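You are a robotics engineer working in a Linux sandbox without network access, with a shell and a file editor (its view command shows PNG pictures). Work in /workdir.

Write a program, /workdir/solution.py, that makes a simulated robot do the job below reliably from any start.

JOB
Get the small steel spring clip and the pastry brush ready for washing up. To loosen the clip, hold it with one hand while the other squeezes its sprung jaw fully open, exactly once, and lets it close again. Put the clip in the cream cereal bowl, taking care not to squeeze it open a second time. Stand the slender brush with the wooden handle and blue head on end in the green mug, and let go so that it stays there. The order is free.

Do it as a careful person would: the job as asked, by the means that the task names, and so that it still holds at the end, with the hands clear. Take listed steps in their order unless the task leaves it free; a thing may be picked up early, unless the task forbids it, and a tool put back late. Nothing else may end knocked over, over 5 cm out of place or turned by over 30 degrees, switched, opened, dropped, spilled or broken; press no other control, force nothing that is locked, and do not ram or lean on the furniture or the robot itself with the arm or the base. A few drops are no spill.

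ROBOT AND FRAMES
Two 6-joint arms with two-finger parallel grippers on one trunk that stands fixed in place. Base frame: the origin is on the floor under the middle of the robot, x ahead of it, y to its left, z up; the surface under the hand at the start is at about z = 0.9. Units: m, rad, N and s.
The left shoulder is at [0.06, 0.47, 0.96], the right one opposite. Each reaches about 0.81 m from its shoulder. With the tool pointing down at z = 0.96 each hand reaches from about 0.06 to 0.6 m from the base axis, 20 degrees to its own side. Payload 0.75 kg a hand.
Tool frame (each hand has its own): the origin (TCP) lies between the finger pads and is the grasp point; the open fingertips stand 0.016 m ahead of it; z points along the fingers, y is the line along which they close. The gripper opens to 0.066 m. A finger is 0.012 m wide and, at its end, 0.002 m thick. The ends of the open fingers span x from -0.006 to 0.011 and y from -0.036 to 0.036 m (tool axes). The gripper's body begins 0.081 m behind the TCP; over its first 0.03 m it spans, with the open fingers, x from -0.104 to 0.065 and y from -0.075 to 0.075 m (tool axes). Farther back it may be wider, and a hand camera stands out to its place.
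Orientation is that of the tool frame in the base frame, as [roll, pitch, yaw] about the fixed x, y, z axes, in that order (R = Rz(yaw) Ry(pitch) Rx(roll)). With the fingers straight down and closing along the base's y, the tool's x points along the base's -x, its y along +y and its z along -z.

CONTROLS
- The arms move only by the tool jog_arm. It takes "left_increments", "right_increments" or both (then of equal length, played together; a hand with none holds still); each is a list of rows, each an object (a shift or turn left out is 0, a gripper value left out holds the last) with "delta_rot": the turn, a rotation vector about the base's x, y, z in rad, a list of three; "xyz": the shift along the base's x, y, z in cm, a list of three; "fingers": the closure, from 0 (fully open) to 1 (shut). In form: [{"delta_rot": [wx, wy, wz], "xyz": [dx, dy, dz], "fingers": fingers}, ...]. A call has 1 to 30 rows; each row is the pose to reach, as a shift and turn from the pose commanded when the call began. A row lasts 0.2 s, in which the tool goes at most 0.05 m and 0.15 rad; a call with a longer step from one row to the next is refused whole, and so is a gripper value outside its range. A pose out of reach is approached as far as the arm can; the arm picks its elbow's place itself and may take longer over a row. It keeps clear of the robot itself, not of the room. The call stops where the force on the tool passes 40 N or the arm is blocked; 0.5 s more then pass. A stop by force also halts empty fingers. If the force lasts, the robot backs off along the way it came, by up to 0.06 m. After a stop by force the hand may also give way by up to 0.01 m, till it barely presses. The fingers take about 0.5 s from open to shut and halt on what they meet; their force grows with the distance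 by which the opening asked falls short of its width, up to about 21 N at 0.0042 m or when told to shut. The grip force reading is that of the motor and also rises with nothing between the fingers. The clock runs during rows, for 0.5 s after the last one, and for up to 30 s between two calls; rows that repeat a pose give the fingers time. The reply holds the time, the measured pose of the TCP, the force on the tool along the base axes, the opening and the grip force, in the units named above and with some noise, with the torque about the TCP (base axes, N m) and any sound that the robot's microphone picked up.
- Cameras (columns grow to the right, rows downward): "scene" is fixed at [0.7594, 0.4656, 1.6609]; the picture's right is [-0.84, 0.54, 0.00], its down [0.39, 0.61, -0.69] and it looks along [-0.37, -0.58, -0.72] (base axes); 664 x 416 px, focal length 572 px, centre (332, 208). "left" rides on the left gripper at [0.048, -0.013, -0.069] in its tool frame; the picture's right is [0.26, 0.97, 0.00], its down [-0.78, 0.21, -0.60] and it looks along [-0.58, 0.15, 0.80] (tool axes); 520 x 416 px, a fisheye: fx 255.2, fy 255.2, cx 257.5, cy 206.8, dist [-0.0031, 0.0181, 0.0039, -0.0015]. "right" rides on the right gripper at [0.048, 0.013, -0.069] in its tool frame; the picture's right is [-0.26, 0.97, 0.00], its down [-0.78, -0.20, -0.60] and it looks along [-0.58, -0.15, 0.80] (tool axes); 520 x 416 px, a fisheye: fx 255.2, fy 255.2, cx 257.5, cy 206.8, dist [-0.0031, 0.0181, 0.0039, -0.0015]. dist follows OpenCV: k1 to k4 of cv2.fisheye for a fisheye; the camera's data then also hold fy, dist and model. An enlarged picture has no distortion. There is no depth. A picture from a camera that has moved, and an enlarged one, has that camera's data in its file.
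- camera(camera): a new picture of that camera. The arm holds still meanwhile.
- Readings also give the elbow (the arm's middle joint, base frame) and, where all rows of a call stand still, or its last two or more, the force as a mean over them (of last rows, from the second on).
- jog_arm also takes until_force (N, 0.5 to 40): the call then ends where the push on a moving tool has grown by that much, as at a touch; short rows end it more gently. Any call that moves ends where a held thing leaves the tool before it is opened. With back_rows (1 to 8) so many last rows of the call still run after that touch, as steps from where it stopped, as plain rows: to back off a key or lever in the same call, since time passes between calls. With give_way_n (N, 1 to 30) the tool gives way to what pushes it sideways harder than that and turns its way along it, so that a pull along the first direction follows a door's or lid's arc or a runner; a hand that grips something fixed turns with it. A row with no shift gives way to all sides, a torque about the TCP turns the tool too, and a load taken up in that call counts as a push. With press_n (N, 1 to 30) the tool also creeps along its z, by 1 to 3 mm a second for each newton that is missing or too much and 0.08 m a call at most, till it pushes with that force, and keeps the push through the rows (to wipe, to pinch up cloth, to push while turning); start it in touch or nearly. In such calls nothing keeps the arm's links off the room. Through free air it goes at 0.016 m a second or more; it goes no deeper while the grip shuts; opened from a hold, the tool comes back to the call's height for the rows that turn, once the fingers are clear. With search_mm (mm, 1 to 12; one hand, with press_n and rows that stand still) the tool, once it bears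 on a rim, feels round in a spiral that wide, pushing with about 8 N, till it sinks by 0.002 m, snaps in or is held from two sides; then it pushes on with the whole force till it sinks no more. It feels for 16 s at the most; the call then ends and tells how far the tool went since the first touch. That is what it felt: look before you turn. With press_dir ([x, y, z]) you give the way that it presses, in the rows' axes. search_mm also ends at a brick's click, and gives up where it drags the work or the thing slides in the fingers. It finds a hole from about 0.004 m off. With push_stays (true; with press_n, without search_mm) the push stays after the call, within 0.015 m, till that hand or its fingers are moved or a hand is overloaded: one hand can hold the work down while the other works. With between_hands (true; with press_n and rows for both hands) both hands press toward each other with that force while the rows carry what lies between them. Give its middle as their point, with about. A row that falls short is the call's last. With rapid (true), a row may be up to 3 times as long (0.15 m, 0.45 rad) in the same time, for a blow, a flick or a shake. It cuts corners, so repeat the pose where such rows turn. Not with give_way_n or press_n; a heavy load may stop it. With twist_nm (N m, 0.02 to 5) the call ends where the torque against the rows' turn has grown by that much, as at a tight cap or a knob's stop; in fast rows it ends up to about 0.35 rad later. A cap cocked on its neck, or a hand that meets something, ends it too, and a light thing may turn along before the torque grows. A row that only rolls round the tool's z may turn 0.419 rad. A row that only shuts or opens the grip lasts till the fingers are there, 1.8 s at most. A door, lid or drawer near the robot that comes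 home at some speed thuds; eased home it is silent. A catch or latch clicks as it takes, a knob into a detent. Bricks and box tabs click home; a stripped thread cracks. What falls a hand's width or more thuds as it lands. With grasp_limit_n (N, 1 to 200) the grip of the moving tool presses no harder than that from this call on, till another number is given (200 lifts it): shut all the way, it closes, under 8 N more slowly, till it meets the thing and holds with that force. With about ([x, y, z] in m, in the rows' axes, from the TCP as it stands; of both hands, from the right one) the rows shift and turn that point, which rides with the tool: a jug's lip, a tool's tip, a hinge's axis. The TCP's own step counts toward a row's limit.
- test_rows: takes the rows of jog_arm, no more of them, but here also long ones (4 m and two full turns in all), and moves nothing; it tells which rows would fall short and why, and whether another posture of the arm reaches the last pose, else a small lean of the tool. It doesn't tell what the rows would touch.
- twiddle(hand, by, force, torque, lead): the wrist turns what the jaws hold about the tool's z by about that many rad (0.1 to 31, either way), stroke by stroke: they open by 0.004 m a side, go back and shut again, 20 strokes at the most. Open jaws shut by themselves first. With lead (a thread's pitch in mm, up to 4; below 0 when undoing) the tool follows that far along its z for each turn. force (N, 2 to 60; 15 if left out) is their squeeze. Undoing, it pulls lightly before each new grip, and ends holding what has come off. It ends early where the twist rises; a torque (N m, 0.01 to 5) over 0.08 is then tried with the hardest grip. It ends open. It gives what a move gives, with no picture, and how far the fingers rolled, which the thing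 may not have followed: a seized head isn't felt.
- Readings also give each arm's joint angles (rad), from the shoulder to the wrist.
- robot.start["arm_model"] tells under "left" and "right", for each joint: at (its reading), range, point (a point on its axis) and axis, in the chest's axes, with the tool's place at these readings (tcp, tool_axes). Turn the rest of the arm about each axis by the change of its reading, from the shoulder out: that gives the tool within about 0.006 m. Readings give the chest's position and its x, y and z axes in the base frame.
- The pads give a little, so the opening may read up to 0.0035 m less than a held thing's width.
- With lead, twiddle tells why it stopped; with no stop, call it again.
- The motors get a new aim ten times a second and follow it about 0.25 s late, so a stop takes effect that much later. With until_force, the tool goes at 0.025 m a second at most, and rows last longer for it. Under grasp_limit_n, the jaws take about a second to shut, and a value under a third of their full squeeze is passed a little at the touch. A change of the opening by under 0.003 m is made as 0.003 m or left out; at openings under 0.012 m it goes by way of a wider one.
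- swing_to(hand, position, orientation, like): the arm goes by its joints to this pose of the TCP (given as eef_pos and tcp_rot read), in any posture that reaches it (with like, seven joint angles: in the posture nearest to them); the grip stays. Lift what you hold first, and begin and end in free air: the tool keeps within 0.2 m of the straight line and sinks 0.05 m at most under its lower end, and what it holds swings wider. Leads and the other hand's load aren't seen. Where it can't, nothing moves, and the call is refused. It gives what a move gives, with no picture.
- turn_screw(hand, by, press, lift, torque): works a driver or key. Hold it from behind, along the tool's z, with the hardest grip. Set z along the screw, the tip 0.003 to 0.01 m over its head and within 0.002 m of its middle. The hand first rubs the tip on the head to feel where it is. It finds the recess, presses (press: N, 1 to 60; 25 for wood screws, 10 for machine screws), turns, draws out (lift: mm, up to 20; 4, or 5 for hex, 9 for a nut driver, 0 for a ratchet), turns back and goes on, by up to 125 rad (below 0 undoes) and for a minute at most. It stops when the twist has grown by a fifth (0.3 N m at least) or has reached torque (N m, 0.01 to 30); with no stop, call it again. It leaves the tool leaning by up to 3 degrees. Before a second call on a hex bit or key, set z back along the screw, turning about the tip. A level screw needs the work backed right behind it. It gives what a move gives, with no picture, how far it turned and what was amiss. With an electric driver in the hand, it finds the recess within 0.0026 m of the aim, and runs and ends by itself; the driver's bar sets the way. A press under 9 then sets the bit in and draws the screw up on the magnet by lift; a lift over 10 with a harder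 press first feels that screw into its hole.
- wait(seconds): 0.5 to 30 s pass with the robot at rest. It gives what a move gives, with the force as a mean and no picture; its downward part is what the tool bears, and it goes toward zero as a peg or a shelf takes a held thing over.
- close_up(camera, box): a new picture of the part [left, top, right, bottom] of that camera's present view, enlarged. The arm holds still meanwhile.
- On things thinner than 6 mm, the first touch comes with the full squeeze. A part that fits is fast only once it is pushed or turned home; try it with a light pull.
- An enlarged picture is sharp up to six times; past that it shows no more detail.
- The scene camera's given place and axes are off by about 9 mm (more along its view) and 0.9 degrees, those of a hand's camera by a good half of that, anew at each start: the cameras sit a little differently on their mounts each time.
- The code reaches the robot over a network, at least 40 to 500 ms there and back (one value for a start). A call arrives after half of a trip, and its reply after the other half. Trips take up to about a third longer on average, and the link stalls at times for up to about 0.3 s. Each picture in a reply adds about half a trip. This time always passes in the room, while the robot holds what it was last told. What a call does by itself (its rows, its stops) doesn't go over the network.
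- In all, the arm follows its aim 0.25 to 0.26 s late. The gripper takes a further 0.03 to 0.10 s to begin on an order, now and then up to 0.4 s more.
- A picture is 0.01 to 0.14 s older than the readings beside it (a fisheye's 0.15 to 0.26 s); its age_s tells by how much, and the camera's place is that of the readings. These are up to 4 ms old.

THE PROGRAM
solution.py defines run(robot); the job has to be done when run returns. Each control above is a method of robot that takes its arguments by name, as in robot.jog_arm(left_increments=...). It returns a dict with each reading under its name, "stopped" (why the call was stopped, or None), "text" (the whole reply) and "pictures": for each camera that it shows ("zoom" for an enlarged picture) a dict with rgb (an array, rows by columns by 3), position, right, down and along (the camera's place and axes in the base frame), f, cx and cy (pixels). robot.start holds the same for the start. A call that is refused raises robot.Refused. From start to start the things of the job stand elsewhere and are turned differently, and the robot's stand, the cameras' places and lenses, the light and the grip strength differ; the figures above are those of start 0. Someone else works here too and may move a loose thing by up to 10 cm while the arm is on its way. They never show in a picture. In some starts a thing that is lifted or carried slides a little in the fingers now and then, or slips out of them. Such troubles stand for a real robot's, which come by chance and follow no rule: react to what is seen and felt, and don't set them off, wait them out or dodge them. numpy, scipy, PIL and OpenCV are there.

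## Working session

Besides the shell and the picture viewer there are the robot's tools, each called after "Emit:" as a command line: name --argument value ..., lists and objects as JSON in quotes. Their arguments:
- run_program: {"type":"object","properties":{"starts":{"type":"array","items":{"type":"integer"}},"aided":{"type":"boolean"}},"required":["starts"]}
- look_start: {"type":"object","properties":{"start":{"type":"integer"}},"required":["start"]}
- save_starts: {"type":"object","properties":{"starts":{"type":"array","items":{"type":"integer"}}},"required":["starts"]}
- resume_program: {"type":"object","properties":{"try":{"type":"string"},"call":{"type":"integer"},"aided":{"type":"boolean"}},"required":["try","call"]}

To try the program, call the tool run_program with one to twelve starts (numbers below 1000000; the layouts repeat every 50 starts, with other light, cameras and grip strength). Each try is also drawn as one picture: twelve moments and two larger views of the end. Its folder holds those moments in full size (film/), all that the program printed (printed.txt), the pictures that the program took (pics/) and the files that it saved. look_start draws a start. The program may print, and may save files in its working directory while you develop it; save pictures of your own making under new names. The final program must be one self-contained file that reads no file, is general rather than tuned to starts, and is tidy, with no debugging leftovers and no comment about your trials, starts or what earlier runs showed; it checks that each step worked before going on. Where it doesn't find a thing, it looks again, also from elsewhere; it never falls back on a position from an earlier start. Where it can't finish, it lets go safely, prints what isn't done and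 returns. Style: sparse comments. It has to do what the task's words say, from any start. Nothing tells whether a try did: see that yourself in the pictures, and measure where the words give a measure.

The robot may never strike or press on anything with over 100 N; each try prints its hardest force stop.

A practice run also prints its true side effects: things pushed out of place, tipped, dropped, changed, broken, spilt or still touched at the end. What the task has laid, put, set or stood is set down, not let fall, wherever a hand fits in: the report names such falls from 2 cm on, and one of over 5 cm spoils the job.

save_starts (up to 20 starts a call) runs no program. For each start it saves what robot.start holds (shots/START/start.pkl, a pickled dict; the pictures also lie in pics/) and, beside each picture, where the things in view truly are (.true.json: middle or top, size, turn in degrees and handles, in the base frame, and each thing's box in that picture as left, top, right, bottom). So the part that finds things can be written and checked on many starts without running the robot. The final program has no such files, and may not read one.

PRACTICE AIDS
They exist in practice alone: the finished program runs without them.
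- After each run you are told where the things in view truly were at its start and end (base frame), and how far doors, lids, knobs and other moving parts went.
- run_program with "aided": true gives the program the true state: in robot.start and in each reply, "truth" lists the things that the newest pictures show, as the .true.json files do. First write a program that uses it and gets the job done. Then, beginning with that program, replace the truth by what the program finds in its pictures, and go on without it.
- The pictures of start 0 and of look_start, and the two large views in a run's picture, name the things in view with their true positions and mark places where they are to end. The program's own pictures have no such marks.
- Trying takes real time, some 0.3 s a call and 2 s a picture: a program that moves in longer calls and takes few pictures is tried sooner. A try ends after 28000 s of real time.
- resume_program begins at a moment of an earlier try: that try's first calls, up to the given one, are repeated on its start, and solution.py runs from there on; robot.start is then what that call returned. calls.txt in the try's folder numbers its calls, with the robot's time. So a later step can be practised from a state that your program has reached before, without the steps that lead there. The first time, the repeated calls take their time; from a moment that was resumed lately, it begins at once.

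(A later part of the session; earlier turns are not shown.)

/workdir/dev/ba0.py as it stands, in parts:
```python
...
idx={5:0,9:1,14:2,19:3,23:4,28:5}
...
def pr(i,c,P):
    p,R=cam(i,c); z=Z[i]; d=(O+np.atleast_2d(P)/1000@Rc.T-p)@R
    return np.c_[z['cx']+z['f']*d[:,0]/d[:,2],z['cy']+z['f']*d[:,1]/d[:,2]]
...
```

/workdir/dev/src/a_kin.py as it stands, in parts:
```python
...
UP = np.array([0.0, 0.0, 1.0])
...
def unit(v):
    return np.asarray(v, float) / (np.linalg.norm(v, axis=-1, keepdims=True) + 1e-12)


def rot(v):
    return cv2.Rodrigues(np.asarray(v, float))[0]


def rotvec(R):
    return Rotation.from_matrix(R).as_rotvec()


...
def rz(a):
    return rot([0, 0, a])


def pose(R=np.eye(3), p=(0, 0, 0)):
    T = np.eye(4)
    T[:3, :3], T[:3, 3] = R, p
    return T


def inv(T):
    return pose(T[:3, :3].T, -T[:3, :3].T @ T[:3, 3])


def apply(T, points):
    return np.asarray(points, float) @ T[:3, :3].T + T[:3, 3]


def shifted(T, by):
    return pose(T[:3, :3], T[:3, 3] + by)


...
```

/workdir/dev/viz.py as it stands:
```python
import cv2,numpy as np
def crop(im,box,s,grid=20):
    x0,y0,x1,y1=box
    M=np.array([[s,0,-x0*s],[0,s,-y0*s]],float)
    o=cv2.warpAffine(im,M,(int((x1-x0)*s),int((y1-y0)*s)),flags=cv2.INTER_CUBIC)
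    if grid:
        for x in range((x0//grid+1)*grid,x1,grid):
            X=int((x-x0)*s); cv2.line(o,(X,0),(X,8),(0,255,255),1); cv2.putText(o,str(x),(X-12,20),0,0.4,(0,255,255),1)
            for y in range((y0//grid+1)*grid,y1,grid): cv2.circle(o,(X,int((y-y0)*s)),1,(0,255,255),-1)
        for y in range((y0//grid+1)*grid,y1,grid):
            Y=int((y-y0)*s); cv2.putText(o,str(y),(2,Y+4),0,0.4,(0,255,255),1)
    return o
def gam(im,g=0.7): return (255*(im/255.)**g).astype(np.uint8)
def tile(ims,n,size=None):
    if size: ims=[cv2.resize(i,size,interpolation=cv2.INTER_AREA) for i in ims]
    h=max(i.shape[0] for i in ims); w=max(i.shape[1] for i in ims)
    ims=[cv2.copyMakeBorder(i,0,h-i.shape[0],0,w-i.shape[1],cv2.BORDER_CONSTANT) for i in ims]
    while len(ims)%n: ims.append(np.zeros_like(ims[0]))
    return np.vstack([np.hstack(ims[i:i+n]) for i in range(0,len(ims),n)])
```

View /workdir/dev/v.png

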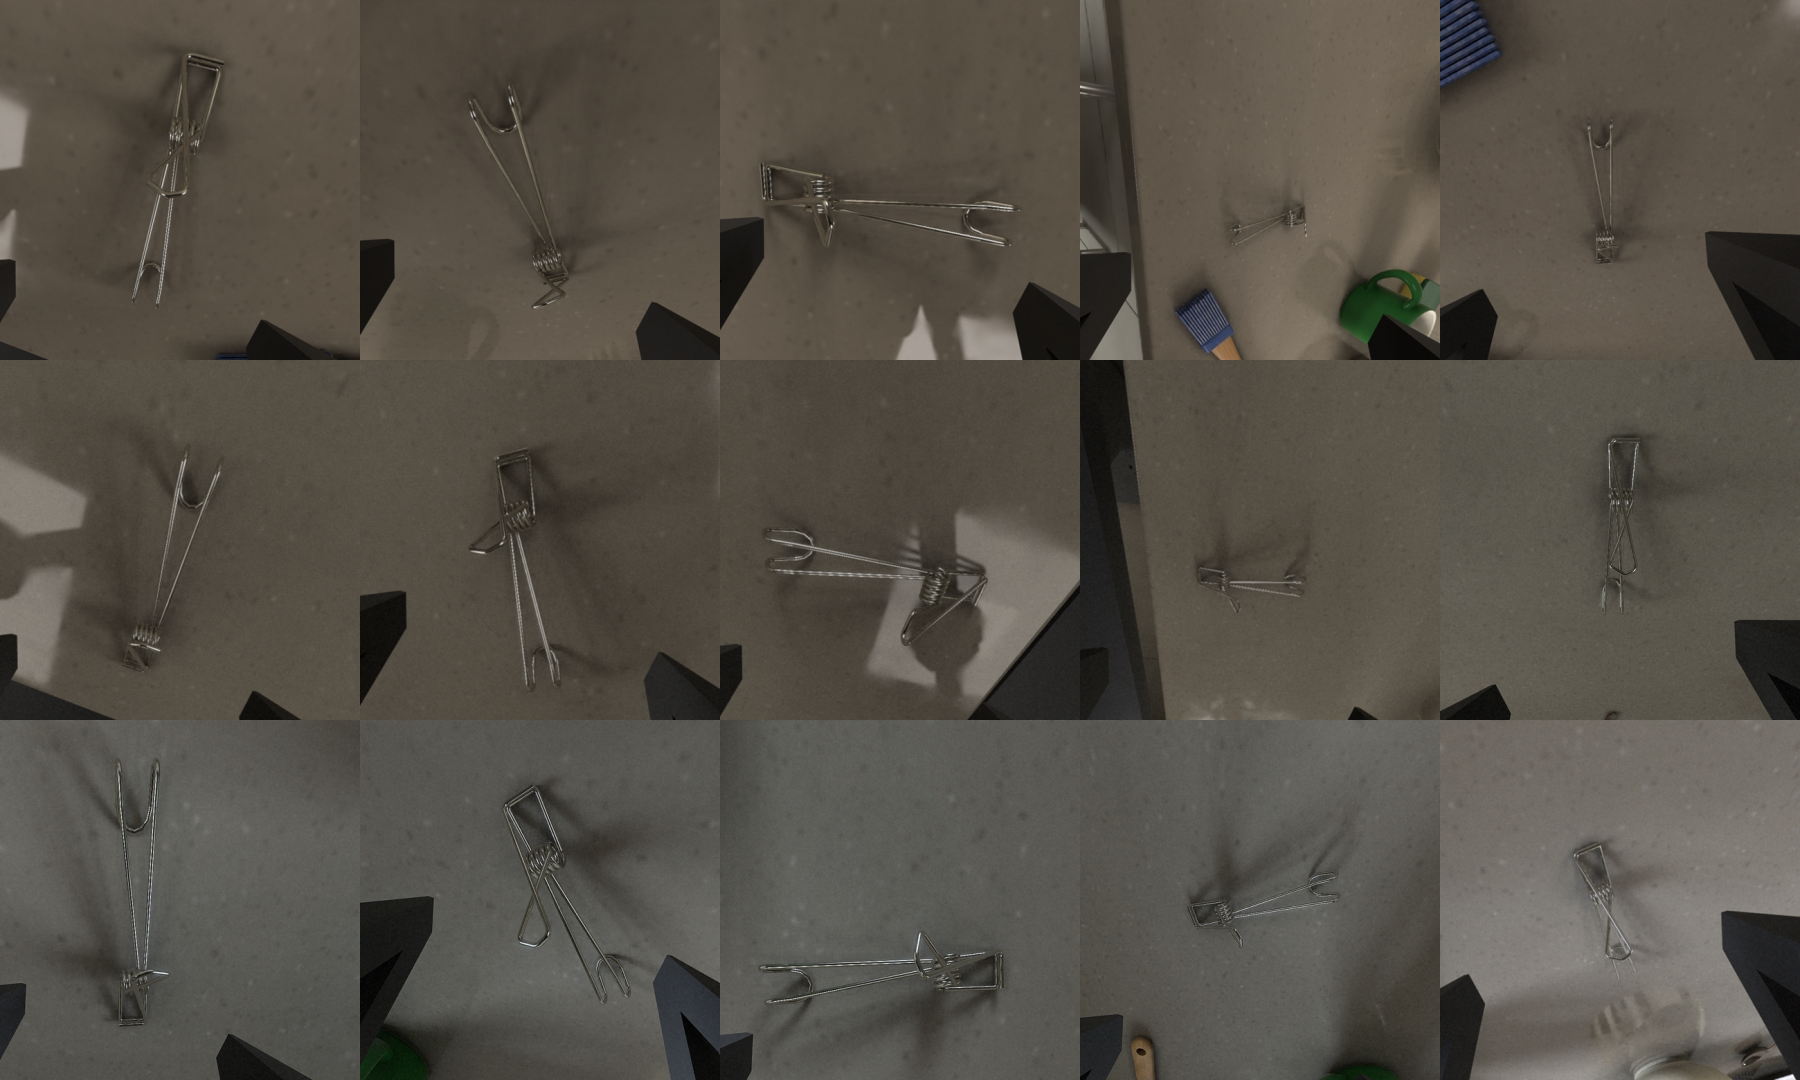

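```bash
cd /workdir/dev; cat > ba1.py <<'E'
from ba0 import *
E={'a2':{23:(183,179),9:(210,202),28:(205,223)},
'S1':{23:(197,206),9:(219,233),28:(215,254)},'S2':{23:(197,213),9:(217,244),28:(213,266)},
'H0':{23:(428,299),9:(446,302),28:(440,292)},'I0':{23:(410,313),9:(428,335),28:(427,333)},
'H1':{23:(445,283),9:(455,294)},'H2':{23:(438,270),9:(447,286)},'H3':{23:(405,246),9:(413,268)},'H4':{23:(388,240),9:(398,266),28:(386,288)},
'J1':{23:(384,256),9:(388,285),28:(384,314)},'J2':{23:(397,268),9:(398,297)},'I1':{23:(424,300),9:(436,327)},
'L0':{23:(158,205),9:(188,213),28:(190,222)},'c1':{23:(174,195),9:(202,211),28:(200,226)},'c2':{23:(173,216),9:(195,240),28:(192,258)},'B2':{23:(151,188),9:(176,228),28:(175,256)}}
for n,o in E.items():
    s=least_squares(lambda p:np.concatenate([pr(idx[v],C[idx[v]],p)[0]-uv for v,uv in o.items()]),[0,0,5.]); print(n,s.x,np.abs(s.fun).max().round(1))
E
python3 ba1.py; python3 - <<'E'
exec(open('/workdir/dev/src/a_kin.py').read())
import pickle
np.set_printoptions(precision=4,suppress=True,linewidth=160)
st,log=pickle.load(open('/workdir/runs/006_start19/log.pkl','rb'))
for e in [e for e in log if e[0]=='zoom'][::3]:
    h=e[2];r=e[5];p=e[4]['pictures']['zoom']
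    T=pose(Rotation.from_euler('xyz',r[h+'_tcp_rot']).as_matrix(),r[h+'_eef_pos'])
    C=inv(T)@pose(np.c_[p['right'],p['down'],p['along']],p['position'])
    print(h,[int(b) for b in e[3]],C[:3,3],C[:3,2],p['f'],p['cx'],p['cy'],p['rgb'].shape)
st,log=pickle.load(open('/workdir/runs/005_start8/log.pkl','rb'))
for e in [e for e in log if e[1]=='finger'][::3]:
    h=e[2];r=e[5];p=list(e[4]['pictures'].values())[0]
    T=pose(Rotation.from_euler('xyz',r[h+'_tcp_rot']).as_matrix(),r[h+'_eef_pos'])
    C=inv(T)@pose(np.c_[p['right'],p['down'],p['along']],p['position'])
    print(h,e[3],C[:3,3],C[:3,2],C[:3,0],p['f'],p['cx'],p['cy'],p['rgb'].shape)
E
```

```text
['stopped', 'text', 'taken', 'truth', 'pictures'] ['stopped', 'text', '2.28 times; it has an f, cx and cy of its own', 'truth', 'pictures']
a2 [-0.08  5.41  4.71] 1.7
S1 [ 4.51 -1.62  6.4 ] 0.8
S2 [ 4.84 -4.89  6.49] 0.6
H0 [63.71  5.55 15.76] 1.8
I0 [64.02 -5.74 15.47] 2.3
H1 [68.1   4.33  9.14] 0.6
H2 [66.13  4.1   6.05] 0.2
H3 [56.61  3.98  2.26] 0.5
H4 [52.74  2.26  1.01] 1.6
J1 [53.88 -4.7   1.47] 3.1
J2 [57.4  -5.08  3.88] 3.9
I1 [67.96 -7.05  9.65] 0.2
L0 [-3.39  4.93 12.84] 0.5
c1 [-0.88  4.48  8.91] 1.0
c2 [-0.51 -3.97  9.68] 1.2
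B2 [-6.8  -5.57  3.41] 3.4
left [179, 0, 373, 193] [ 0.0483 -0.0131 -0.071 ] [-0.5776  0.1527  0.8019] 478.7 206.0 545.7 (520, 520, 3)
left [160, 39, 370, 249] [ 0.0478 -0.0122 -0.0712] [-0.5753  0.154   0.8033] 503.3 238.6 424.6 (520, 520, 3)
left [147, 17, 357, 227] [ 0.0478 -0.0127 -0.0712] [-0.577   0.153   0.8024] 478.0 275.5 476.3 (520, 520, 3)
left [162, 3, 372, 213] [ 0.0475 -0.0132 -0.0711] [-0.5766  0.1519  0.8028] 456.8 232.8 507.9 (520, 520, 3)
left [165, 0, 362, 197] [ 0.0477 -0.0123 -0.0709] [-0.577   0.1523  0.8024] 480.5 242.2 538.3 (520, 520, 3)
left [140, 32, 350, 242] [ 0.0467 -0.0118 -0.0708] [-0.5766  0.154   0.8023] 494.4 295.1 442.5 (520, 520, 3)
left [186, 0, 343, 156] [ 0.0481 -0.0129 -0.0711] [-0.5771  0.153   0.8022] 583.4 236.5 637.6 (520, 520, 3)
right [178, 0, 333, 155] [ 0.0487  0.0121 -0.0704] [-0.5768 -0.1518  0.8026] 591.0 266.5 641.5 (520, 520, 3)
right [156, 11, 366, 221] [ 0.0478  0.0137 -0.0703] [-0.5775 -0.152   0.8021] 470.7 249.8 489.5 (520, 520, 3)
right [152, 19, 362, 229] [ 0.0466  0.0126 -0.0703] [-0.5783 -0.1532  0.8014] 480.7 261.1 470.2 (520, 520, 3)
left [130, 80, 390, 340] [ 0.0478 -0.0126 -0.0704] [-0.5795  0.1513  0.8009] [0.2548 0.967  0.0018] 418.8 253.7 252.0 (520, 520, 3)
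left None [ 0.0477 -0.0125 -0.0705] [-0.5784  0.1508  0.8017] [0.2548 0.967  0.002 ] 255.2 257.5 206.8 (416, 520, 3)
left [130, 80, 390, 340] [ 0.0475 -0.0127 -0.0706] [-0.5785  0.1513  0.8016] [0.2558 0.9667 0.0022] 418.8 253.7 252.0 (520, 520, 3)
left None [ 0.0477 -0.0125 -0.0708] [-0.5788  0.1521  0.8012] [0.2557 0.9668 0.0014] 255.2 257.5 206.8 (416, 520, 3)
right [130, 80, 390, 340] [ 0.0482  0.0128 -0.0702] [-0.5791 -0.154   0.8006] [-0.2563  0.9666  0.0007] 418.8 253.7 252.0 (520, 520, 3)
right None [ 0.0481  0.0128 -0.0702] [-0.5787 -0.1542  0.8009] [-0.2564  0.9666  0.001 ] 255.2 257.5 206.8 (416, 520, 3)
right [130, 80, 390, 340] [ 0.0486  0.0127 -0.0703] [-0.5793 -0.1545  0.8004] [-0.2565  0.9666  0.001 ] 418.8 253.7 252.0 (520, 520, 3)
```

```bash
cd /workdir/dev; cat > src/b_view.py <<'E'

# ---------------------------------------------------------------- pictures

def sample(image, uv, border=cv2.BORDER_CONSTANT):
    """Bilinear values of an image at an array of pixel positions."""
    flat = np.asarray(uv, np.float32).reshape(-1, 2)
    count = len(flat)
    flat = np.pad(flat, ((0, -count % 512), (0, 0))).reshape(-1, 512, 2)
    values = cv2.remap(image, flat, None, cv2.INTER_LINEAR, borderMode=border)
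    return values.reshape((-1,) + image.shape[2:])[:count].reshape(uv.shape[:-1] + image.shape[2:])


class View:
    """A picture and its camera; a hand's view also knows the tool's pose."""

    def __init__(self, picture):
        self.rgb = np.ascontiguousarray(picture["rgb"], np.uint8)
        self.height, self.width = self.rgb.shape[:2]
        axes = np.c_[picture["right"], picture["down"], picture["along"]]
        self.camera = pose(Rotation.from_matrix(axes).as_matrix(), picture["position"])
        self.f = float(picture["f"])
        self.centre = np.array([picture["cx"], picture["cy"]], float) - 0.5
        self.dist = picture["dist"] if picture.get("model") == "fisheye" else None
        self.tool = self.read = None
        self.free = np.ones(self.rgb.shape[:2], np.float32)
        self._slopes = None

    def _bent(self, angle):
        return angle * (1 + np.polyval(np.r_[self.dist[::-1], 0], angle ** 2))

    def project(self, points, camera=None):
        camera = self.camera if camera is None else camera
        d = (np.asarray(points) - camera[:3, 3]) @ camera[:3, :3]
        if self.dist is None:
            return self.centre + self.f * d[..., :2] / np.maximum(d[..., 2:], 1e-3)
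        r = np.linalg.norm(d[..., :2], axis=-1, keepdims=True) + 1e-12
        return self.centre + self.f * d[..., :2] / r * self._bent(np.minimum(np.arctan2(r, d[..., 2:]), 1.6))

    def rays(self, uv):
        d = (np.asarray(uv, float) - self.centre) / self.f
        if self.dist is None:
            return unit(np.concatenate([d, np.ones_like(d[..., :1])], -1)) @ self.camera[:3, :3].T
        r = np.linalg.norm(d, axis=-1, keepdims=True) + 1e-12
        angles = np.linspace(0, 1.5, 300)
        angle = np.interp(r, self._bent(angles), angles)
        return np.concatenate([d / r * np.sin(angle), np.cos(angle)], -1) @ self.camera[:3, :3].T

    def on_plane(self, uv, z):
        rays = self.rays(uv)
        return self.camera[:3, 3] + rays * (z - self.camera[2, 3]) / np.minimum(rays[..., 2:], -0.05)

    def scale(self, point):
        """Pixels per metre at a point."""
        d = np.asarray(point) - self.camera[:3, 3]
        depth = np.linalg.norm(d, axis=-1) if self.dist is not None else d @ self.camera[:3, 2]
        return self.f / np.maximum(depth, 0.01)

    def sees(self, points):
        return sample(self.free, self.project(points)) > 0.99

    def slopes(self):
        """The brightness gradient, in units of what stands out from the grain."""
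        if self._slopes is None:
            grey = np.sqrt(cv2.cvtColor(self.rgb.astype(np.float32), cv2.COLOR_RGB2GRAY) + 12)
            grey = cv2.GaussianBlur(grey, (0, 0), 0.6)
            g = np.dstack([cv2.Scharr(grey, cv2.CV_32F, 1, 0), cv2.Scharr(grey, cv2.CV_32F, 0, 1)]) / 32
            self._slopes = g / np.float32(0.09 + 2.0 * np.median(np.abs(g)))
        return self._slopes

E
cat > wirefit.py <<'E'
exec(open('/workdir/dev/src/a_kin.py').read()); exec(open('/workdir/dev/src/b_view.py').read())
import pickle
from viz import *
np.set_printoptions(precision=2,suppress=True,linewidth=160)
V0=0.91*np.array([[-0.1,5.4,4.7],[-21,5.9,.8],[-21,-5.9,.8],[4.8,-4.9,6.2],[64,-5.7,15.5],[67.3,-5.8,13.5],[68,-5.8,9.5],[66,-5.8,6.3],[57,-5.5,2.8],[53.3,-3.8,1.2],[52,0,.8],[53.3,3.8,1.2],[57,5.5,2.8],[66,5.7,6.3],[68,5.7,9.5],[67.3,5.7,13.5],[64,5.6,15.6],[4.5,-1.6,6.3],
 [-22.9,6.4,2.8],[-22.3,-5.9,3.3],[10,4.1,43.5],[12,-1.3,45],[10.4,-8,41],[-3.4,4.9,12.8]])/1000
SEG=[(i,i+1) for i in range(17)]+[(i,i+1) for i in range(18,23)]
def weights(V,step):
    W=[];Tn=[]
    for a,b in SEG:
        n=max(1,int(round(np.linalg.norm(V[a]-V[b])/step)))
        for t in (np.arange(n)+.5)/n:
            w=np.zeros(len(V)); w[a]=1-t; w[b]=t; W.append(w); w=np.zeros(len(V)); w[a]=-1;w[b]=1; Tn.append(w)
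    return np.array(W),np.array(Tn)
WIRE=0.00075
def response(view,P,Tg,reach):
    uv=view.project(P); t=view.project(P+Tg*0.001)-uv; sc=view.scale(P.mean(0))
    fore=np.linalg.norm(t,axis=1)/(sc*0.001); t=unit(t); n=np.c_[-t[:,1],t[:,0]]
    rho=WIRE*sc+0.8; half=int(round(rho*2)); M=int(reach*2)+3*half
    s=np.arange(-M,M+1)*0.5; al=np.linspace(-1,1,5)*max(2.,0.001*sc)
    pts=uv[:,None,None]+n[:,None,None]*s[None,:,None,None]+t[:,None,None]*al[None,None,:,None]
    g=(sample(view.slopes(),pts).mean(2)*n[:,None]).sum(-1)
    box=lambda a,w:ndimage.uniform_filter1d(a,w,axis=1)
    act=np.tanh(ndimage.maximum_filter1d(np.abs(g),3,axis=1))
    inner=box(act,2*half+1); outer=(box(act,4*half+1)*(4*half+1)-inner*(2*half+1))/(2*half)
    both=np.tanh(1.5*np.minimum(ndimage.maximum_filter1d(g,2*half+1,axis=1),ndimage.maximum_filter1d(-g,2*half+1,axis=1)).clip(0))
    r=ndimage.gaussian_filter1d((inner-0.6*outer)*both,1.0,axis=1)[:,3*half:-3*half]
    return uv,n,s[3*half:-3*half],r*(fore>0.3)[:,None]
def match(view,P,Tg,reach):
    uv,n,s,r=response(view,P,Tg,reach)
    k=np.argmax(r*(1-0.35*(s/reach)**2),1); i=np.arange(len(k)); kk=np.clip(k,1,len(s)-2)
    a,b,c=r[i,kk-1],r[i,kk],r[i,kk+1]; sub=np.clip(0.5*(a-c)/np.minimum(a-2*b+c,-1e-6),-1,1)
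    return uv,n,s[kk]+0.5*sub,r[i,k].clip(0)
def refine(view,T,L,LT,reaches=(.005,.004,.003,.002,.0015,.001,.001),prior=(0.15,0.03)):
    T=T.copy(); tot=np.zeros(6); pw=np.diag(np.r_[[1/prior[0]**2]*3,[1/prior[1]**2]*3])
    for re in reaches:
        P=apply(T,L); c=P.mean(0); sc=view.scale(c); reach=max(2.,re*sc)
        uv,n,d,w=match(view,P,LT@T[:3,:3].T,reach)
        G=np.stack([((view.project(P+e*1e-4)-uv)*n).sum(1)/1e-4 for e in np.eye(3)],1)
        J=np.c_[np.cross(P-c,G),G]; x=np.zeros(6); sig=max(1.0,reach*0.6)
        for k in range(6):
            ww=w**2/(1+((d-J@x)/(max(0.6,reach*0.6*0.7**k)))**2)/sig**2
            x=np.linalg.solve(J.T@(J*ww[:,None])+pw,J.T@(ww*d)-pw@tot)
        tot+=x; R=rot(x[:3]); T=pose(R,c+x[3:]-R@c)@T
    uv,n,s,r=response(view,apply(T,L),LT@T[:3,:3].T,1.0)
    return T,r.max(1).mean()
def linemaps(view,sc,tol):
    g=view.slopes(); half=max(1,int(round(WIRE*sc+0.8))); L=max(3,int(0.0015*sc)); out=[]
    for a in np.arange(8)*np.pi/8:
        t=np.array([np.cos(a),np.sin(a)]); n=np.array([-t[1],t[0]],np.float32)
        def line(d,h):
            k=np.zeros((2*h+1,2*h+1),np.uint8); cv2.line(k,tuple(np.round(h-d*h).astype(int).tolist()),tuple(np.round(h+d*h).astype(int).tolist()),1); return k
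        k=line(t,L).astype(np.float32); d=cv2.filter2D(g@n,-1,k/k.sum()); k=line(n,half)
        out.append(np.tanh(np.minimum(cv2.dilate(d,k),cv2.dilate(-d,k)).clip(0)))
    out=np.array(out); out=(out-0.7*np.roll(out,4,0)).clip(0); r=max(1,int(tol*sc))
    return np.array([cv2.GaussianBlur(cv2.dilate(o,cv2.getStructuringElement(cv2.MORPH_ELLIPSE,(2*r+1,2*r+1))),(0,0),r*0.6) for o in out])
def search(view,T0,V,span=0.04):
    W,Tn=weights(V,0.004); L=W@V; LT=unit(Tn@V); P=apply(T0,L); sc=view.scale(P.mean(0)); maps=linemaps(view,sc,0.0015); best=[]
    g=np.arange(-span,span,0.0015); off=np.stack(np.meshgrid(g,g,[0]),-1).reshape(-1,3)
    for a in np.radians([-8,-4,0,4,8]):
        T=T0@pose(rz(a)); P=apply(T,L); t=view.project(P+LT@T[:3,:3].T*0.001)-view.project(P); ch=np.round(np.arctan2(t[:,1],t[:,0])/(np.pi/8)).astype(int)%8
        uv=view.project(P[None]+off[:,None]).round().astype(int); s=maps[ch[None],uv[...,1].clip(0,view.height-1),uv[...,0].clip(0,view.width-1)].mean(1)
        best.append((s.max(),shifted(T,off[s.argmax()])))
    W,Tn=weights(V,0.0015)
    return max([refine(view,T,W@V,unit(Tn@V)) for s,T in sorted(best,key=lambda b:-b[0])[:3]],key=lambda b:b[1])
def truepose(st):
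    j={t['name']:t for t in st['truth']}['clip jaw']; v=unit(j['axis']); return pose(np.c_[np.cross(v,UP),v,UP],[*j['pivot'][:2],0.9])
def draw(view,T,V,size=420):
    uv=view.project(apply(T,V)); c=(uv.min(0)+uv.max(0))/2; h=np.ptp(uv,axis=0).max()*0.56; s=size/2/h
    im=crop(gam(view.rgb[:,:,::-1]),(c[0]-h,c[1]-h,c[0]+h,c[1]+h),s,0); q=((uv-c+h)*s*16).astype(int)
    for a,b in SEG: cv2.line(im,tuple(q[a].tolist()),tuple(q[b].tolist()),(0,0,255),1,cv2.LINE_AA,4)
    return im
if __name__=='__main__':
    D=[]
    for s in (19,32,13):
        st,log=pickle.load(open(f'../runs/006_start{s}/log.pkl','rb'))
        for e in [e for e in log if e[0]=='zoom'][:10]: D.append([View(e[4]['pictures']['zoom']),truepose(st)])
    log=pickle.load(open('../runs/004_start0/log.pkl','rb'))
    for r in [r for r in log if 'zoom' in r['pictures']][1:]: D.append([View(r['pictures']['zoom']),truepose(log[1])])
    V=V0.copy(); Ts=[search(v,T,V,0.02) for v,T in D]; print(np.array([t[1] for t in Ts]))
    for it in range(14):
        W,Tn=weights(V,0.001); L=W@V; LT=unit(Tn@V); nv=V.size; H=np.eye(nv)/0.003**2; b=-(V-V0).ravel()/0.003**2
        for (v,_),(T,sc) in zip(D,Ts):
            if sc<0.2: continue
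            P=apply(T,L); uv,n,d,w=match(v,P,LT@T[:3,:3].T,v.scale(P.mean(0))*(0.002 if it<5 else 0.001))
            w=w*(np.linalg.norm(uv-v.project(apply(T,[0,0,0.0085])),axis=1)>0.006*v.scale(P.mean(0)))
            G=np.stack([((v.project(P+e*1e-4)-uv)*n).sum(1)/1e-4 for e in np.eye(3)],1); J=np.c_[np.cross(P-P.mean(0),G),G]
            A=(W[:,:,None]*(G@T[:3,:3])[:,None,:]).reshape(len(W),-1); ww=(w**2/(1+(d/(3 if it<5 else 1.5))**2))[:,None]
            S=np.linalg.inv(J.T@(J*ww)); AJ=A.T@(J*ww); H+=A.T@(A*ww)-AJ@S@AJ.T; b+=A.T@(ww[:,0]*d)-AJ@S@J.T@(ww[:,0]*d)
        V=V+np.linalg.solve(H,b).reshape(-1,3); W,Tn=weights(V,0.0015)
        Ts=[refine(v,T,W@V,unit(Tn@V)) for (v,_),(T,_) in zip(D,Ts)]
    print(np.array([t[1] for t in Ts])); print(V*1000)
    pickle.dump(V,open('V.pkl','wb'))
    cv2.imwrite('v.png',tile([draw(D[i][0],Ts[i][0],V) for i in (1,5,8,15,18,25,31,34)],4))
E
time python3 wirefit.py
```

```text
[0.53 0.56 0.56 0.61 0.57 0.52 0.51 0.48 0.54 0.53 0.52 0.44 0.52 0.6  0.53 0.56 0.56 0.53 0.56 0.5  0.53 0.52 0.49 0.59 0.6  0.61 0.56 0.58 0.54 0.55 0.6
 0.61 0.56 0.43 0.6  0.55]
[0.56 0.58 0.55 0.61 0.57 0.55 0.54 0.51 0.55 0.51 0.52 0.39 0.53 0.58 0.54 0.57 0.57 0.55 0.57 0.51 0.53 0.52 0.49 0.56 0.61 0.62 0.56 0.59 0.51 0.55 0.6
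 0.62 0.58 0.47 0.6  0.55]
[[ -0.19   5.48   4.6 ]
 [-19.36   5.65   0.5 ]
 [-18.96  -5.39   0.51]
 [  7.35  -4.02   5.85]
 [ 59.32  -5.42  13.13]
 [ 61.69  -5.49  11.98]
 [ 61.86  -5.32   8.47]
 [ 61.88  -5.33   6.31]
 [ 52.73  -5.13   2.37]
 [ 49.07  -4.16   1.21]
 [ 46.56  -0.36  -0.38]
 [ 48.46   3.37   0.9 ]
 [ 52.38   4.91   2.42]
 [ 61.57   5.34   6.45]
 [ 61.55   5.49   9.73]
 [ 60.54   5.3   13.78]
 [ 52.05   4.86  12.31]
 [  4.16  -1.23   5.38]
 [-20.79   5.69   3.93]
 [-20.58  -5.4    3.05]
 [  9.1    4.22  39.45]
 [ 10.89  -0.96  40.5 ]
 [  9.28  -7.3   37.31]
 [ -4.24   3.99  12.05]]
real	1m10.500s
user	1m19.130s
sys	0m1.941s
```

View /workdir/dev/v.png

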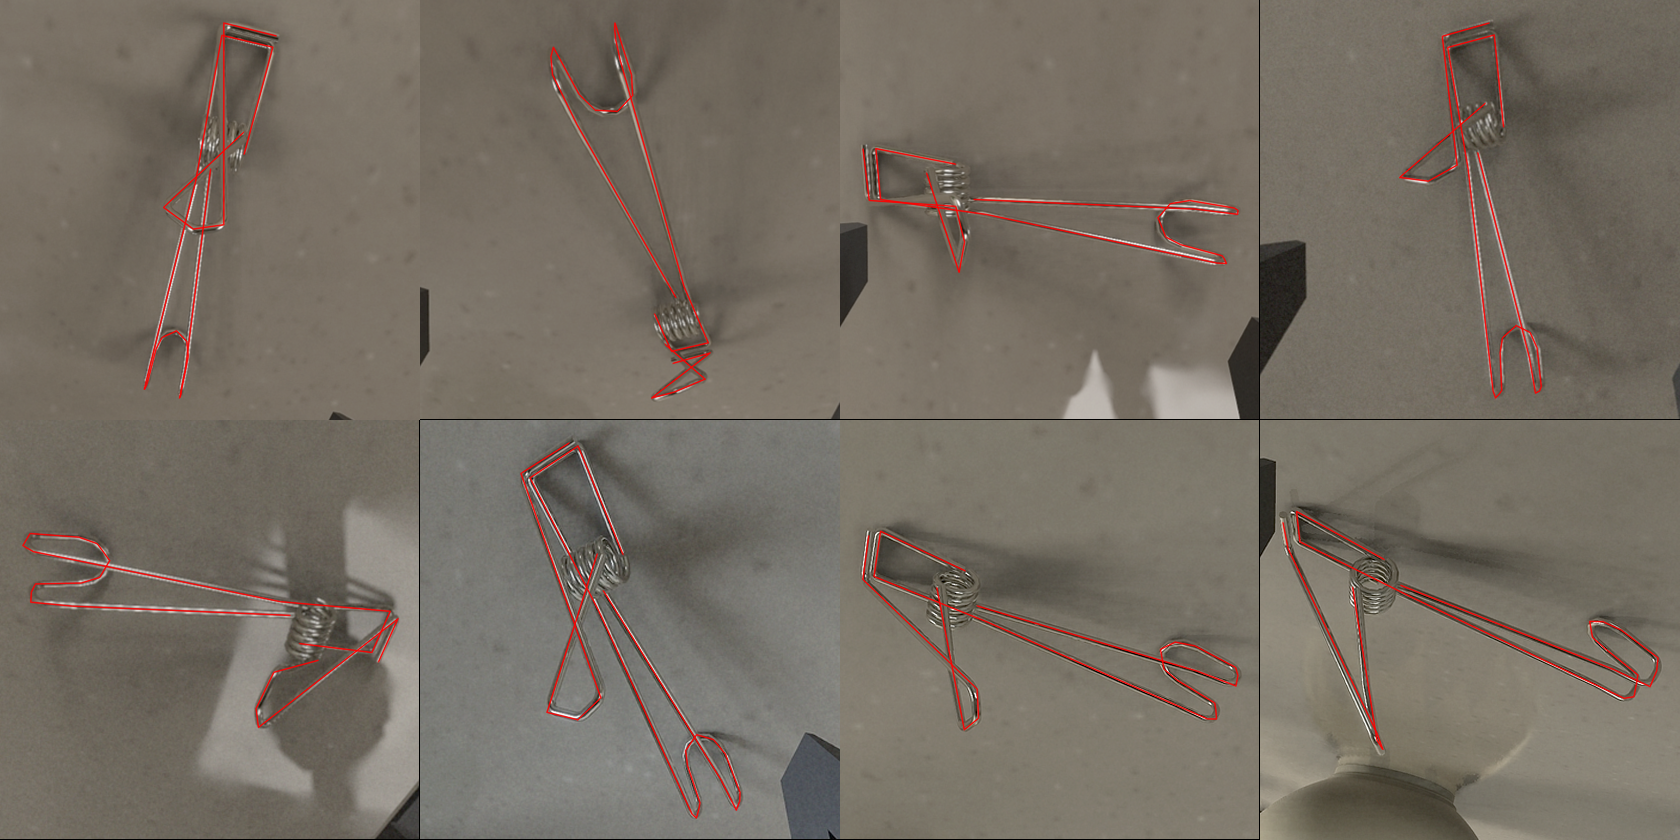

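```bash
cd /workdir/dev; cat > err1.py <<'E'
from wirefit import *
V=pickle.load(open('V.pkl','rb')); out=[]
for s in (19,32,13):
    st,log=pickle.load(open(f'../runs/006_start{s}/log.pkl','rb')); T0=truepose(st)
    for e in [e for e in log if e[0]=='zoom']:
        v=View(e[4]['pictures']['zoom']); T,sc=search(v,T0,V,0.04); h=e[2]; r=e[5]
        out.append((s,h,T0,T,sc,v.camera,pose(Rotation.from_euler('xyz',r[h+'_tcp_rot']).as_matrix(),r[h+'_eef_pos']),np.array(r[h+'_joint angles'])[[0,1,3,4,5,6]]))
pickle.dump(out,open('err1.pkl','wb'))
E
python3 err1.py; python3 - <<'E'
from wirefit import *
np.set_printoptions(formatter={'float':lambda x:f'{x:5.1f}'})
for s,h,T0,T,sc,C,M,q in pickle.load(open('err1.pkl','rb')):
    E=T0@inv(T); w=np.degrees(rotvec(E[:3,:3]))
    d=np.linalg.norm(C[:3,3]-T0[:3,3])
    if s==19 or d<0.18: print(s,h[0],f'{sc:.2f} {d:.2f}',q,'base',w,'tool',w@M[:3,:3],'dp',1e3*((E@M)[:3,3]-M[:3,3]))
E
```

```text
19 l 0.56 0.15 [  1.2   0.7   0.9  -0.2   1.7  -2.5] base [  0.1   1.8   1.8] tool [ -0.7  -2.0  -1.4] dp [ -4.1  -0.6 -18.7]
19 l 0.58 0.15 [  1.1   0.8   0.6  -0.0   1.9  -2.0] base [ -1.4   1.4   1.7] tool [ -1.2  -1.8  -1.5] dp [ -4.5  -4.5 -18.1]
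19 l 0.55 0.14 [  1.1   0.6   1.1  -0.1   1.4  -1.2] base [ -2.8   2.1   2.2] tool [ -0.3  -3.3  -2.5] dp [  2.3  -7.4 -15.8]
19 l 0.61 0.16 [  1.0   0.5   1.2   0.1   1.3  -0.8] base [ -2.3   1.6   2.6] tool [  0.8  -2.5  -2.8] dp [  4.6  -9.8 -13.8]
19 l 0.57 0.17 [  0.9   0.7   0.8   0.3   1.7  -0.1] base [ -2.5   1.8   2.2] tool [  2.9  -1.9  -1.6] dp [  3.8  -5.9 -15.8]
19 l 0.55 0.16 [  1.2   0.5   1.2  -0.4   1.3   0.9] base [ -2.1   2.0   2.6] tool [  1.7   1.6  -3.1] dp [ 12.5   3.9 -15.4]
19 l 0.51 0.16 [  0.9   0.6   1.1   0.1   1.4   1.2] base [ -2.9   2.1   2.4] tool [  2.4   2.6  -2.5] dp [  0.8   3.3  -9.3]
19 l 0.44 0.14 [  1.1   0.5   1.2  -0.2   1.3   2.1] base [ -1.3   1.5   2.1] tool [ -0.7   1.5  -2.3] dp [ -5.4   3.7  -5.0]
19 l 0.55 0.14 [  1.0   0.5   1.2  -0.0   1.3   2.7] base [  0.1   1.5   2.3] tool [ -1.2  -0.4  -2.4] dp [ -2.9   2.1 -16.4]
19 l 0.53 0.16 [  1.1   0.7   0.7  -0.1   1.8  -2.9] base [ -2.7   1.1   2.3] tool [ -2.7   1.1  -2.3] dp [ -7.0   2.9 -17.4]
19 l 0.46 0.31 [  0.9   0.3   0.9   0.2   1.7  -2.8] base [ -0.6   2.1   0.7] tool [ -1.5  -1.3  -1.2] dp [ -5.5 -11.5 -17.4]
19 l 0.54 0.22 [  0.7   0.5   1.0   0.5   1.6  -2.2] base [ -1.8   1.8   2.0] tool [ -2.3  -1.4  -1.9] dp [ -8.7 -13.2 -13.7]
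19 l 0.52 0.31 [  0.9   0.2   1.1   0.1   1.5  -1.4] base [ -2.2   2.1   1.2] tool [ -0.2  -2.7  -1.9] dp [  1.2 -10.3 -16.0]
19 l 0.44 0.34 [  1.6   0.3   1.2  -0.7   1.7  -0.2] base [ -3.8  -3.4   4.8] tool [ -3.1   0.5  -6.3] dp [-20.9  -2.6 -19.5]
19 l 0.44 0.31 [  1.1   0.4   0.9  -0.1   1.7   0.1] base [ -4.2  -0.7   2.4] tool [  1.1  -3.7  -3.1] dp [ -0.7   3.4 -20.4]
19 l 0.44 0.30 [  1.5   0.4   1.2  -0.6   1.6   1.1] base [ -4.9   1.4   2.3] tool [  3.4   0.4  -4.4] dp [ -8.1   8.6  -6.0]
19 l 0.49 0.25 [  0.7   0.4   1.1   0.4   1.5   1.0] base [ -1.4   0.9   2.3] tool [  1.7   0.5  -2.1] dp [ -0.5  -3.5 -17.3]
19 l 0.54 0.28 [  0.7   0.1   1.4   0.4   1.3   1.6] base [ -2.9   0.6   2.7] tool [  2.3   2.1  -2.5] dp [ -4.2  -1.1 -17.6]
19 l 0.49 0.25 [  0.9   0.3   1.1   0.1   1.5   2.5] base [ -2.6  -0.1   2.2] tool [  0.5   2.6  -2.2] dp [ -9.1   2.0 -19.4]
19 l 0.47 0.28 [  1.0   0.5   0.7   0.0   1.8  -3.0] base [ -3.2  -0.0   1.7] tool [ -1.9   2.5  -1.9] dp [-10.1   3.3 -18.6]
19 r 0.48 0.26 [  1.2   0.5   0.8  -0.2   1.7  -2.9] base [  1.9  -1.0   3.7] tool [  1.1   2.6  -3.1] dp [  3.4  -9.9  -5.7]
19 r 0.53 0.25 [  1.2   0.2   1.4  -0.2   1.2   2.8] base [ -1.5  -2.3   4.3] tool [ -1.1  -0.0  -5.0] dp [  8.7   1.0  -7.0]
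19 r 0.48 0.28 [  1.0   0.4   0.9   0.1   1.6   2.0] base [ -0.1  -3.2   3.4] tool [ -1.8  -1.2  -4.2] dp [  6.6   1.8 -10.0]
19 r 0.47 0.22 [  1.1   0.3   1.3  -0.0   1.2   1.4] base [ -1.5  -3.8   4.2] tool [  0.0  -2.7  -5.2] dp [  7.7   7.1  -5.5]
19 r 0.45 0.23 [  1.1   0.7   0.6  -0.1   1.8   0.7] base [  0.6  -2.0   3.8] tool [ -0.2  -2.1  -3.8] dp [  4.3   6.8  -4.1]
19 r 0.46 0.22 [  1.3   0.7   0.8  -0.3   1.7   0.2] base [ -0.4  -1.3   4.1] tool [  1.0  -1.7  -3.9] dp [  3.7   9.1  -7.4]
19 r 0.44 0.22 [  1.3   0.4   1.2  -0.4   1.3  -0.4] base [  0.2  -2.9   3.9] tool [  2.6  -1.4  -3.9] dp [ -3.7   7.0  -6.9]
19 r 0.46 0.29 [  0.8   0.6   0.5   0.3   1.9  -1.5] base [ -0.6  -1.7   3.3] tool [ -0.3   1.4  -3.5] dp [ -4.7  12.6 -11.3]
19 r 0.51 0.21 [  1.1   0.3   1.3  -0.2   1.2  -1.8] base [ -1.5  -5.6   3.4] tool [  0.5   4.7  -4.8] dp [ -9.9   1.7  -4.5]
19 r 0.51 0.21 [  1.1   0.2   1.5  -0.2   1.0  -2.5] base [ -2.0  -4.2   4.4] tool [ -1.6   1.9  -5.9] dp [ -3.2   1.7 -10.3]
32 l 0.51 0.15 [  1.2   0.5   1.2  -0.2   1.5  -2.5] base [  1.9   0.6   1.5] tool [  1.4  -1.8  -1.0] dp [ -2.0  -4.9 -12.3]
32 l 0.44 0.16 [  1.1   0.6   1.0  -0.0   1.7  -1.9] base [  0.4  -1.7   1.2] tool [  0.2   1.6  -1.4] dp [  7.0  -3.5   5.3]
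32 l 0.53 0.13 [  1.1   0.4   1.4  -0.1   1.3  -1.2] base [ -0.2   0.9   1.4] tool [  0.6  -0.6  -1.4] dp [  5.5  -3.6 -12.6]
32 l 0.59 0.15 [  1.0   0.3   1.5   0.1   1.2  -0.7] base [  0.6   0.9   1.3] tool [  0.7   0.6  -1.5] dp [  4.5  -3.3 -14.9]
32 l 0.54 0.15 [  1.0   0.6   1.0  -0.0   1.6   0.0] base [  0.1   0.7   1.5] tool [  0.6   0.5  -1.4] dp [  4.1   6.7 -16.2]
32 l 0.57 0.15 [  0.9   0.5   1.1   0.3   1.6   0.5] base [ -0.2   0.8   1.4] tool [  0.8   0.3  -1.3] dp [ -4.0   6.6 -15.7]
32 l 0.57 0.14 [  1.2   0.3   1.4  -0.4   1.3   1.6] base [  1.9  -1.5   1.2] tool [ -1.8  -2.0  -0.4] dp [ -0.1   6.8 -12.7]
32 l 0.55 0.15 [  1.0   0.4   1.4   0.1   1.3   1.9] base [  0.2   1.0   1.4] tool [ -0.7   0.4  -1.6] dp [ -8.7   3.6 -14.5]
32 l 0.57 0.16 [  1.1   0.7   0.7  -0.1   2.0   2.7] base [  0.5   0.1   1.2] tool [ -0.4  -0.5  -1.2] dp [ -9.8   4.6 -13.8]
32 l 0.51 0.14 [  1.0   0.3   1.5  -0.0   1.2  -3.0] base [  0.7   1.2   1.6] tool [ -0.2  -1.3  -1.7] dp [ -6.1  -5.3 -13.8]
13 l 0.54 0.15 [  1.1   0.7   0.7  -0.2   1.7  -2.6] base [ -2.9   0.3   1.9] tool [ -2.5   0.7  -2.3] dp [ -6.3 -11.0  -4.1]
13 l 0.53 0.14 [  1.0   0.6   1.0  -0.1   1.5  -2.0] base [ -1.2   2.1   3.0] tool [ -0.5  -2.2  -3.1] dp [ -4.2 -13.3  -0.4]
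13 l 0.49 0.16 [  0.9   0.6   1.1   0.1   1.4  -1.5] base [ -2.6   0.0   3.3] tool [ -2.3  -1.5  -3.2] dp [ -3.6 -10.4   1.4]
13 l 0.56 0.16 [  0.9   0.7   0.8   0.2   1.6  -0.8] base [ -3.2  -0.4   3.4] tool [ -1.2  -3.4  -2.9] dp [ -3.3  -8.9  -0.4]
13 l 0.61 0.13 [  1.0   0.7   0.9  -0.2   1.5  -0.0] base [ -4.3  -0.2   2.1] tool [  1.7  -3.4  -2.9] dp [ -4.3  -6.9  -0.5]
13 l 0.62 0.13 [  0.9   0.5   1.1   0.0   1.3   0.6] base [ -4.2  -1.0   3.0] tool [  3.1  -2.8  -3.2] dp [ -4.2  -6.4   0.0]
13 l 0.55 0.15 [  0.8   0.5   1.2   0.2   1.3   1.0] base [ -2.7  -1.0   4.0] tool [  3.2  -1.2  -3.5] dp [ -5.0  -6.2   0.0]
13 l 0.59 0.16 [  0.9   0.5   1.1   0.0   1.4   1.9] base [ -3.5  -0.5   2.8] tool [  2.6   2.1  -3.1] dp [ -6.6  -7.4  -2.1]
13 l 0.54 0.15 [  0.9   0.4   1.4   0.1   1.1   2.5] base [ -3.0  -0.1   3.3] tool [  0.9   2.6  -3.5] dp [ -6.0  -8.9   1.1]
13 l 0.57 0.16 [  1.0   0.5   1.2  -0.2   1.3  -3.0] base [ -2.9   0.5   2.5] tool [ -1.8   1.5  -3.0] dp [ -6.9 -11.3  -1.6]
```

```bash
cd /workdir/dev; python3 - <<'E'
import pickle
from viz import *
st,log=pickle.load(open('../runs/005_start8/log.pkl','rb'))
f=[gam(e[4]['pictures']['zoom']['rgb'][:,:,::-1],0.5) for e in log if e[0]=='zoom' and e[1]=='finger']
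g=[gam(e[4]['pictures'][e[2]]['rgb'][:,:,::-1],0.5) for e in log if e[0]=='cam' and e[1]=='finger']
a=tile([crop(f[i],(0,80,520,440),1.75) for i in (0,1,5,6)],2)
b=tile([g[i] for i in (0,2,7)],3,(606,485))
cv2.imwrite('v.png',np.vstack([a[:,:1818],b]))
E
```

```text
(no output)
```

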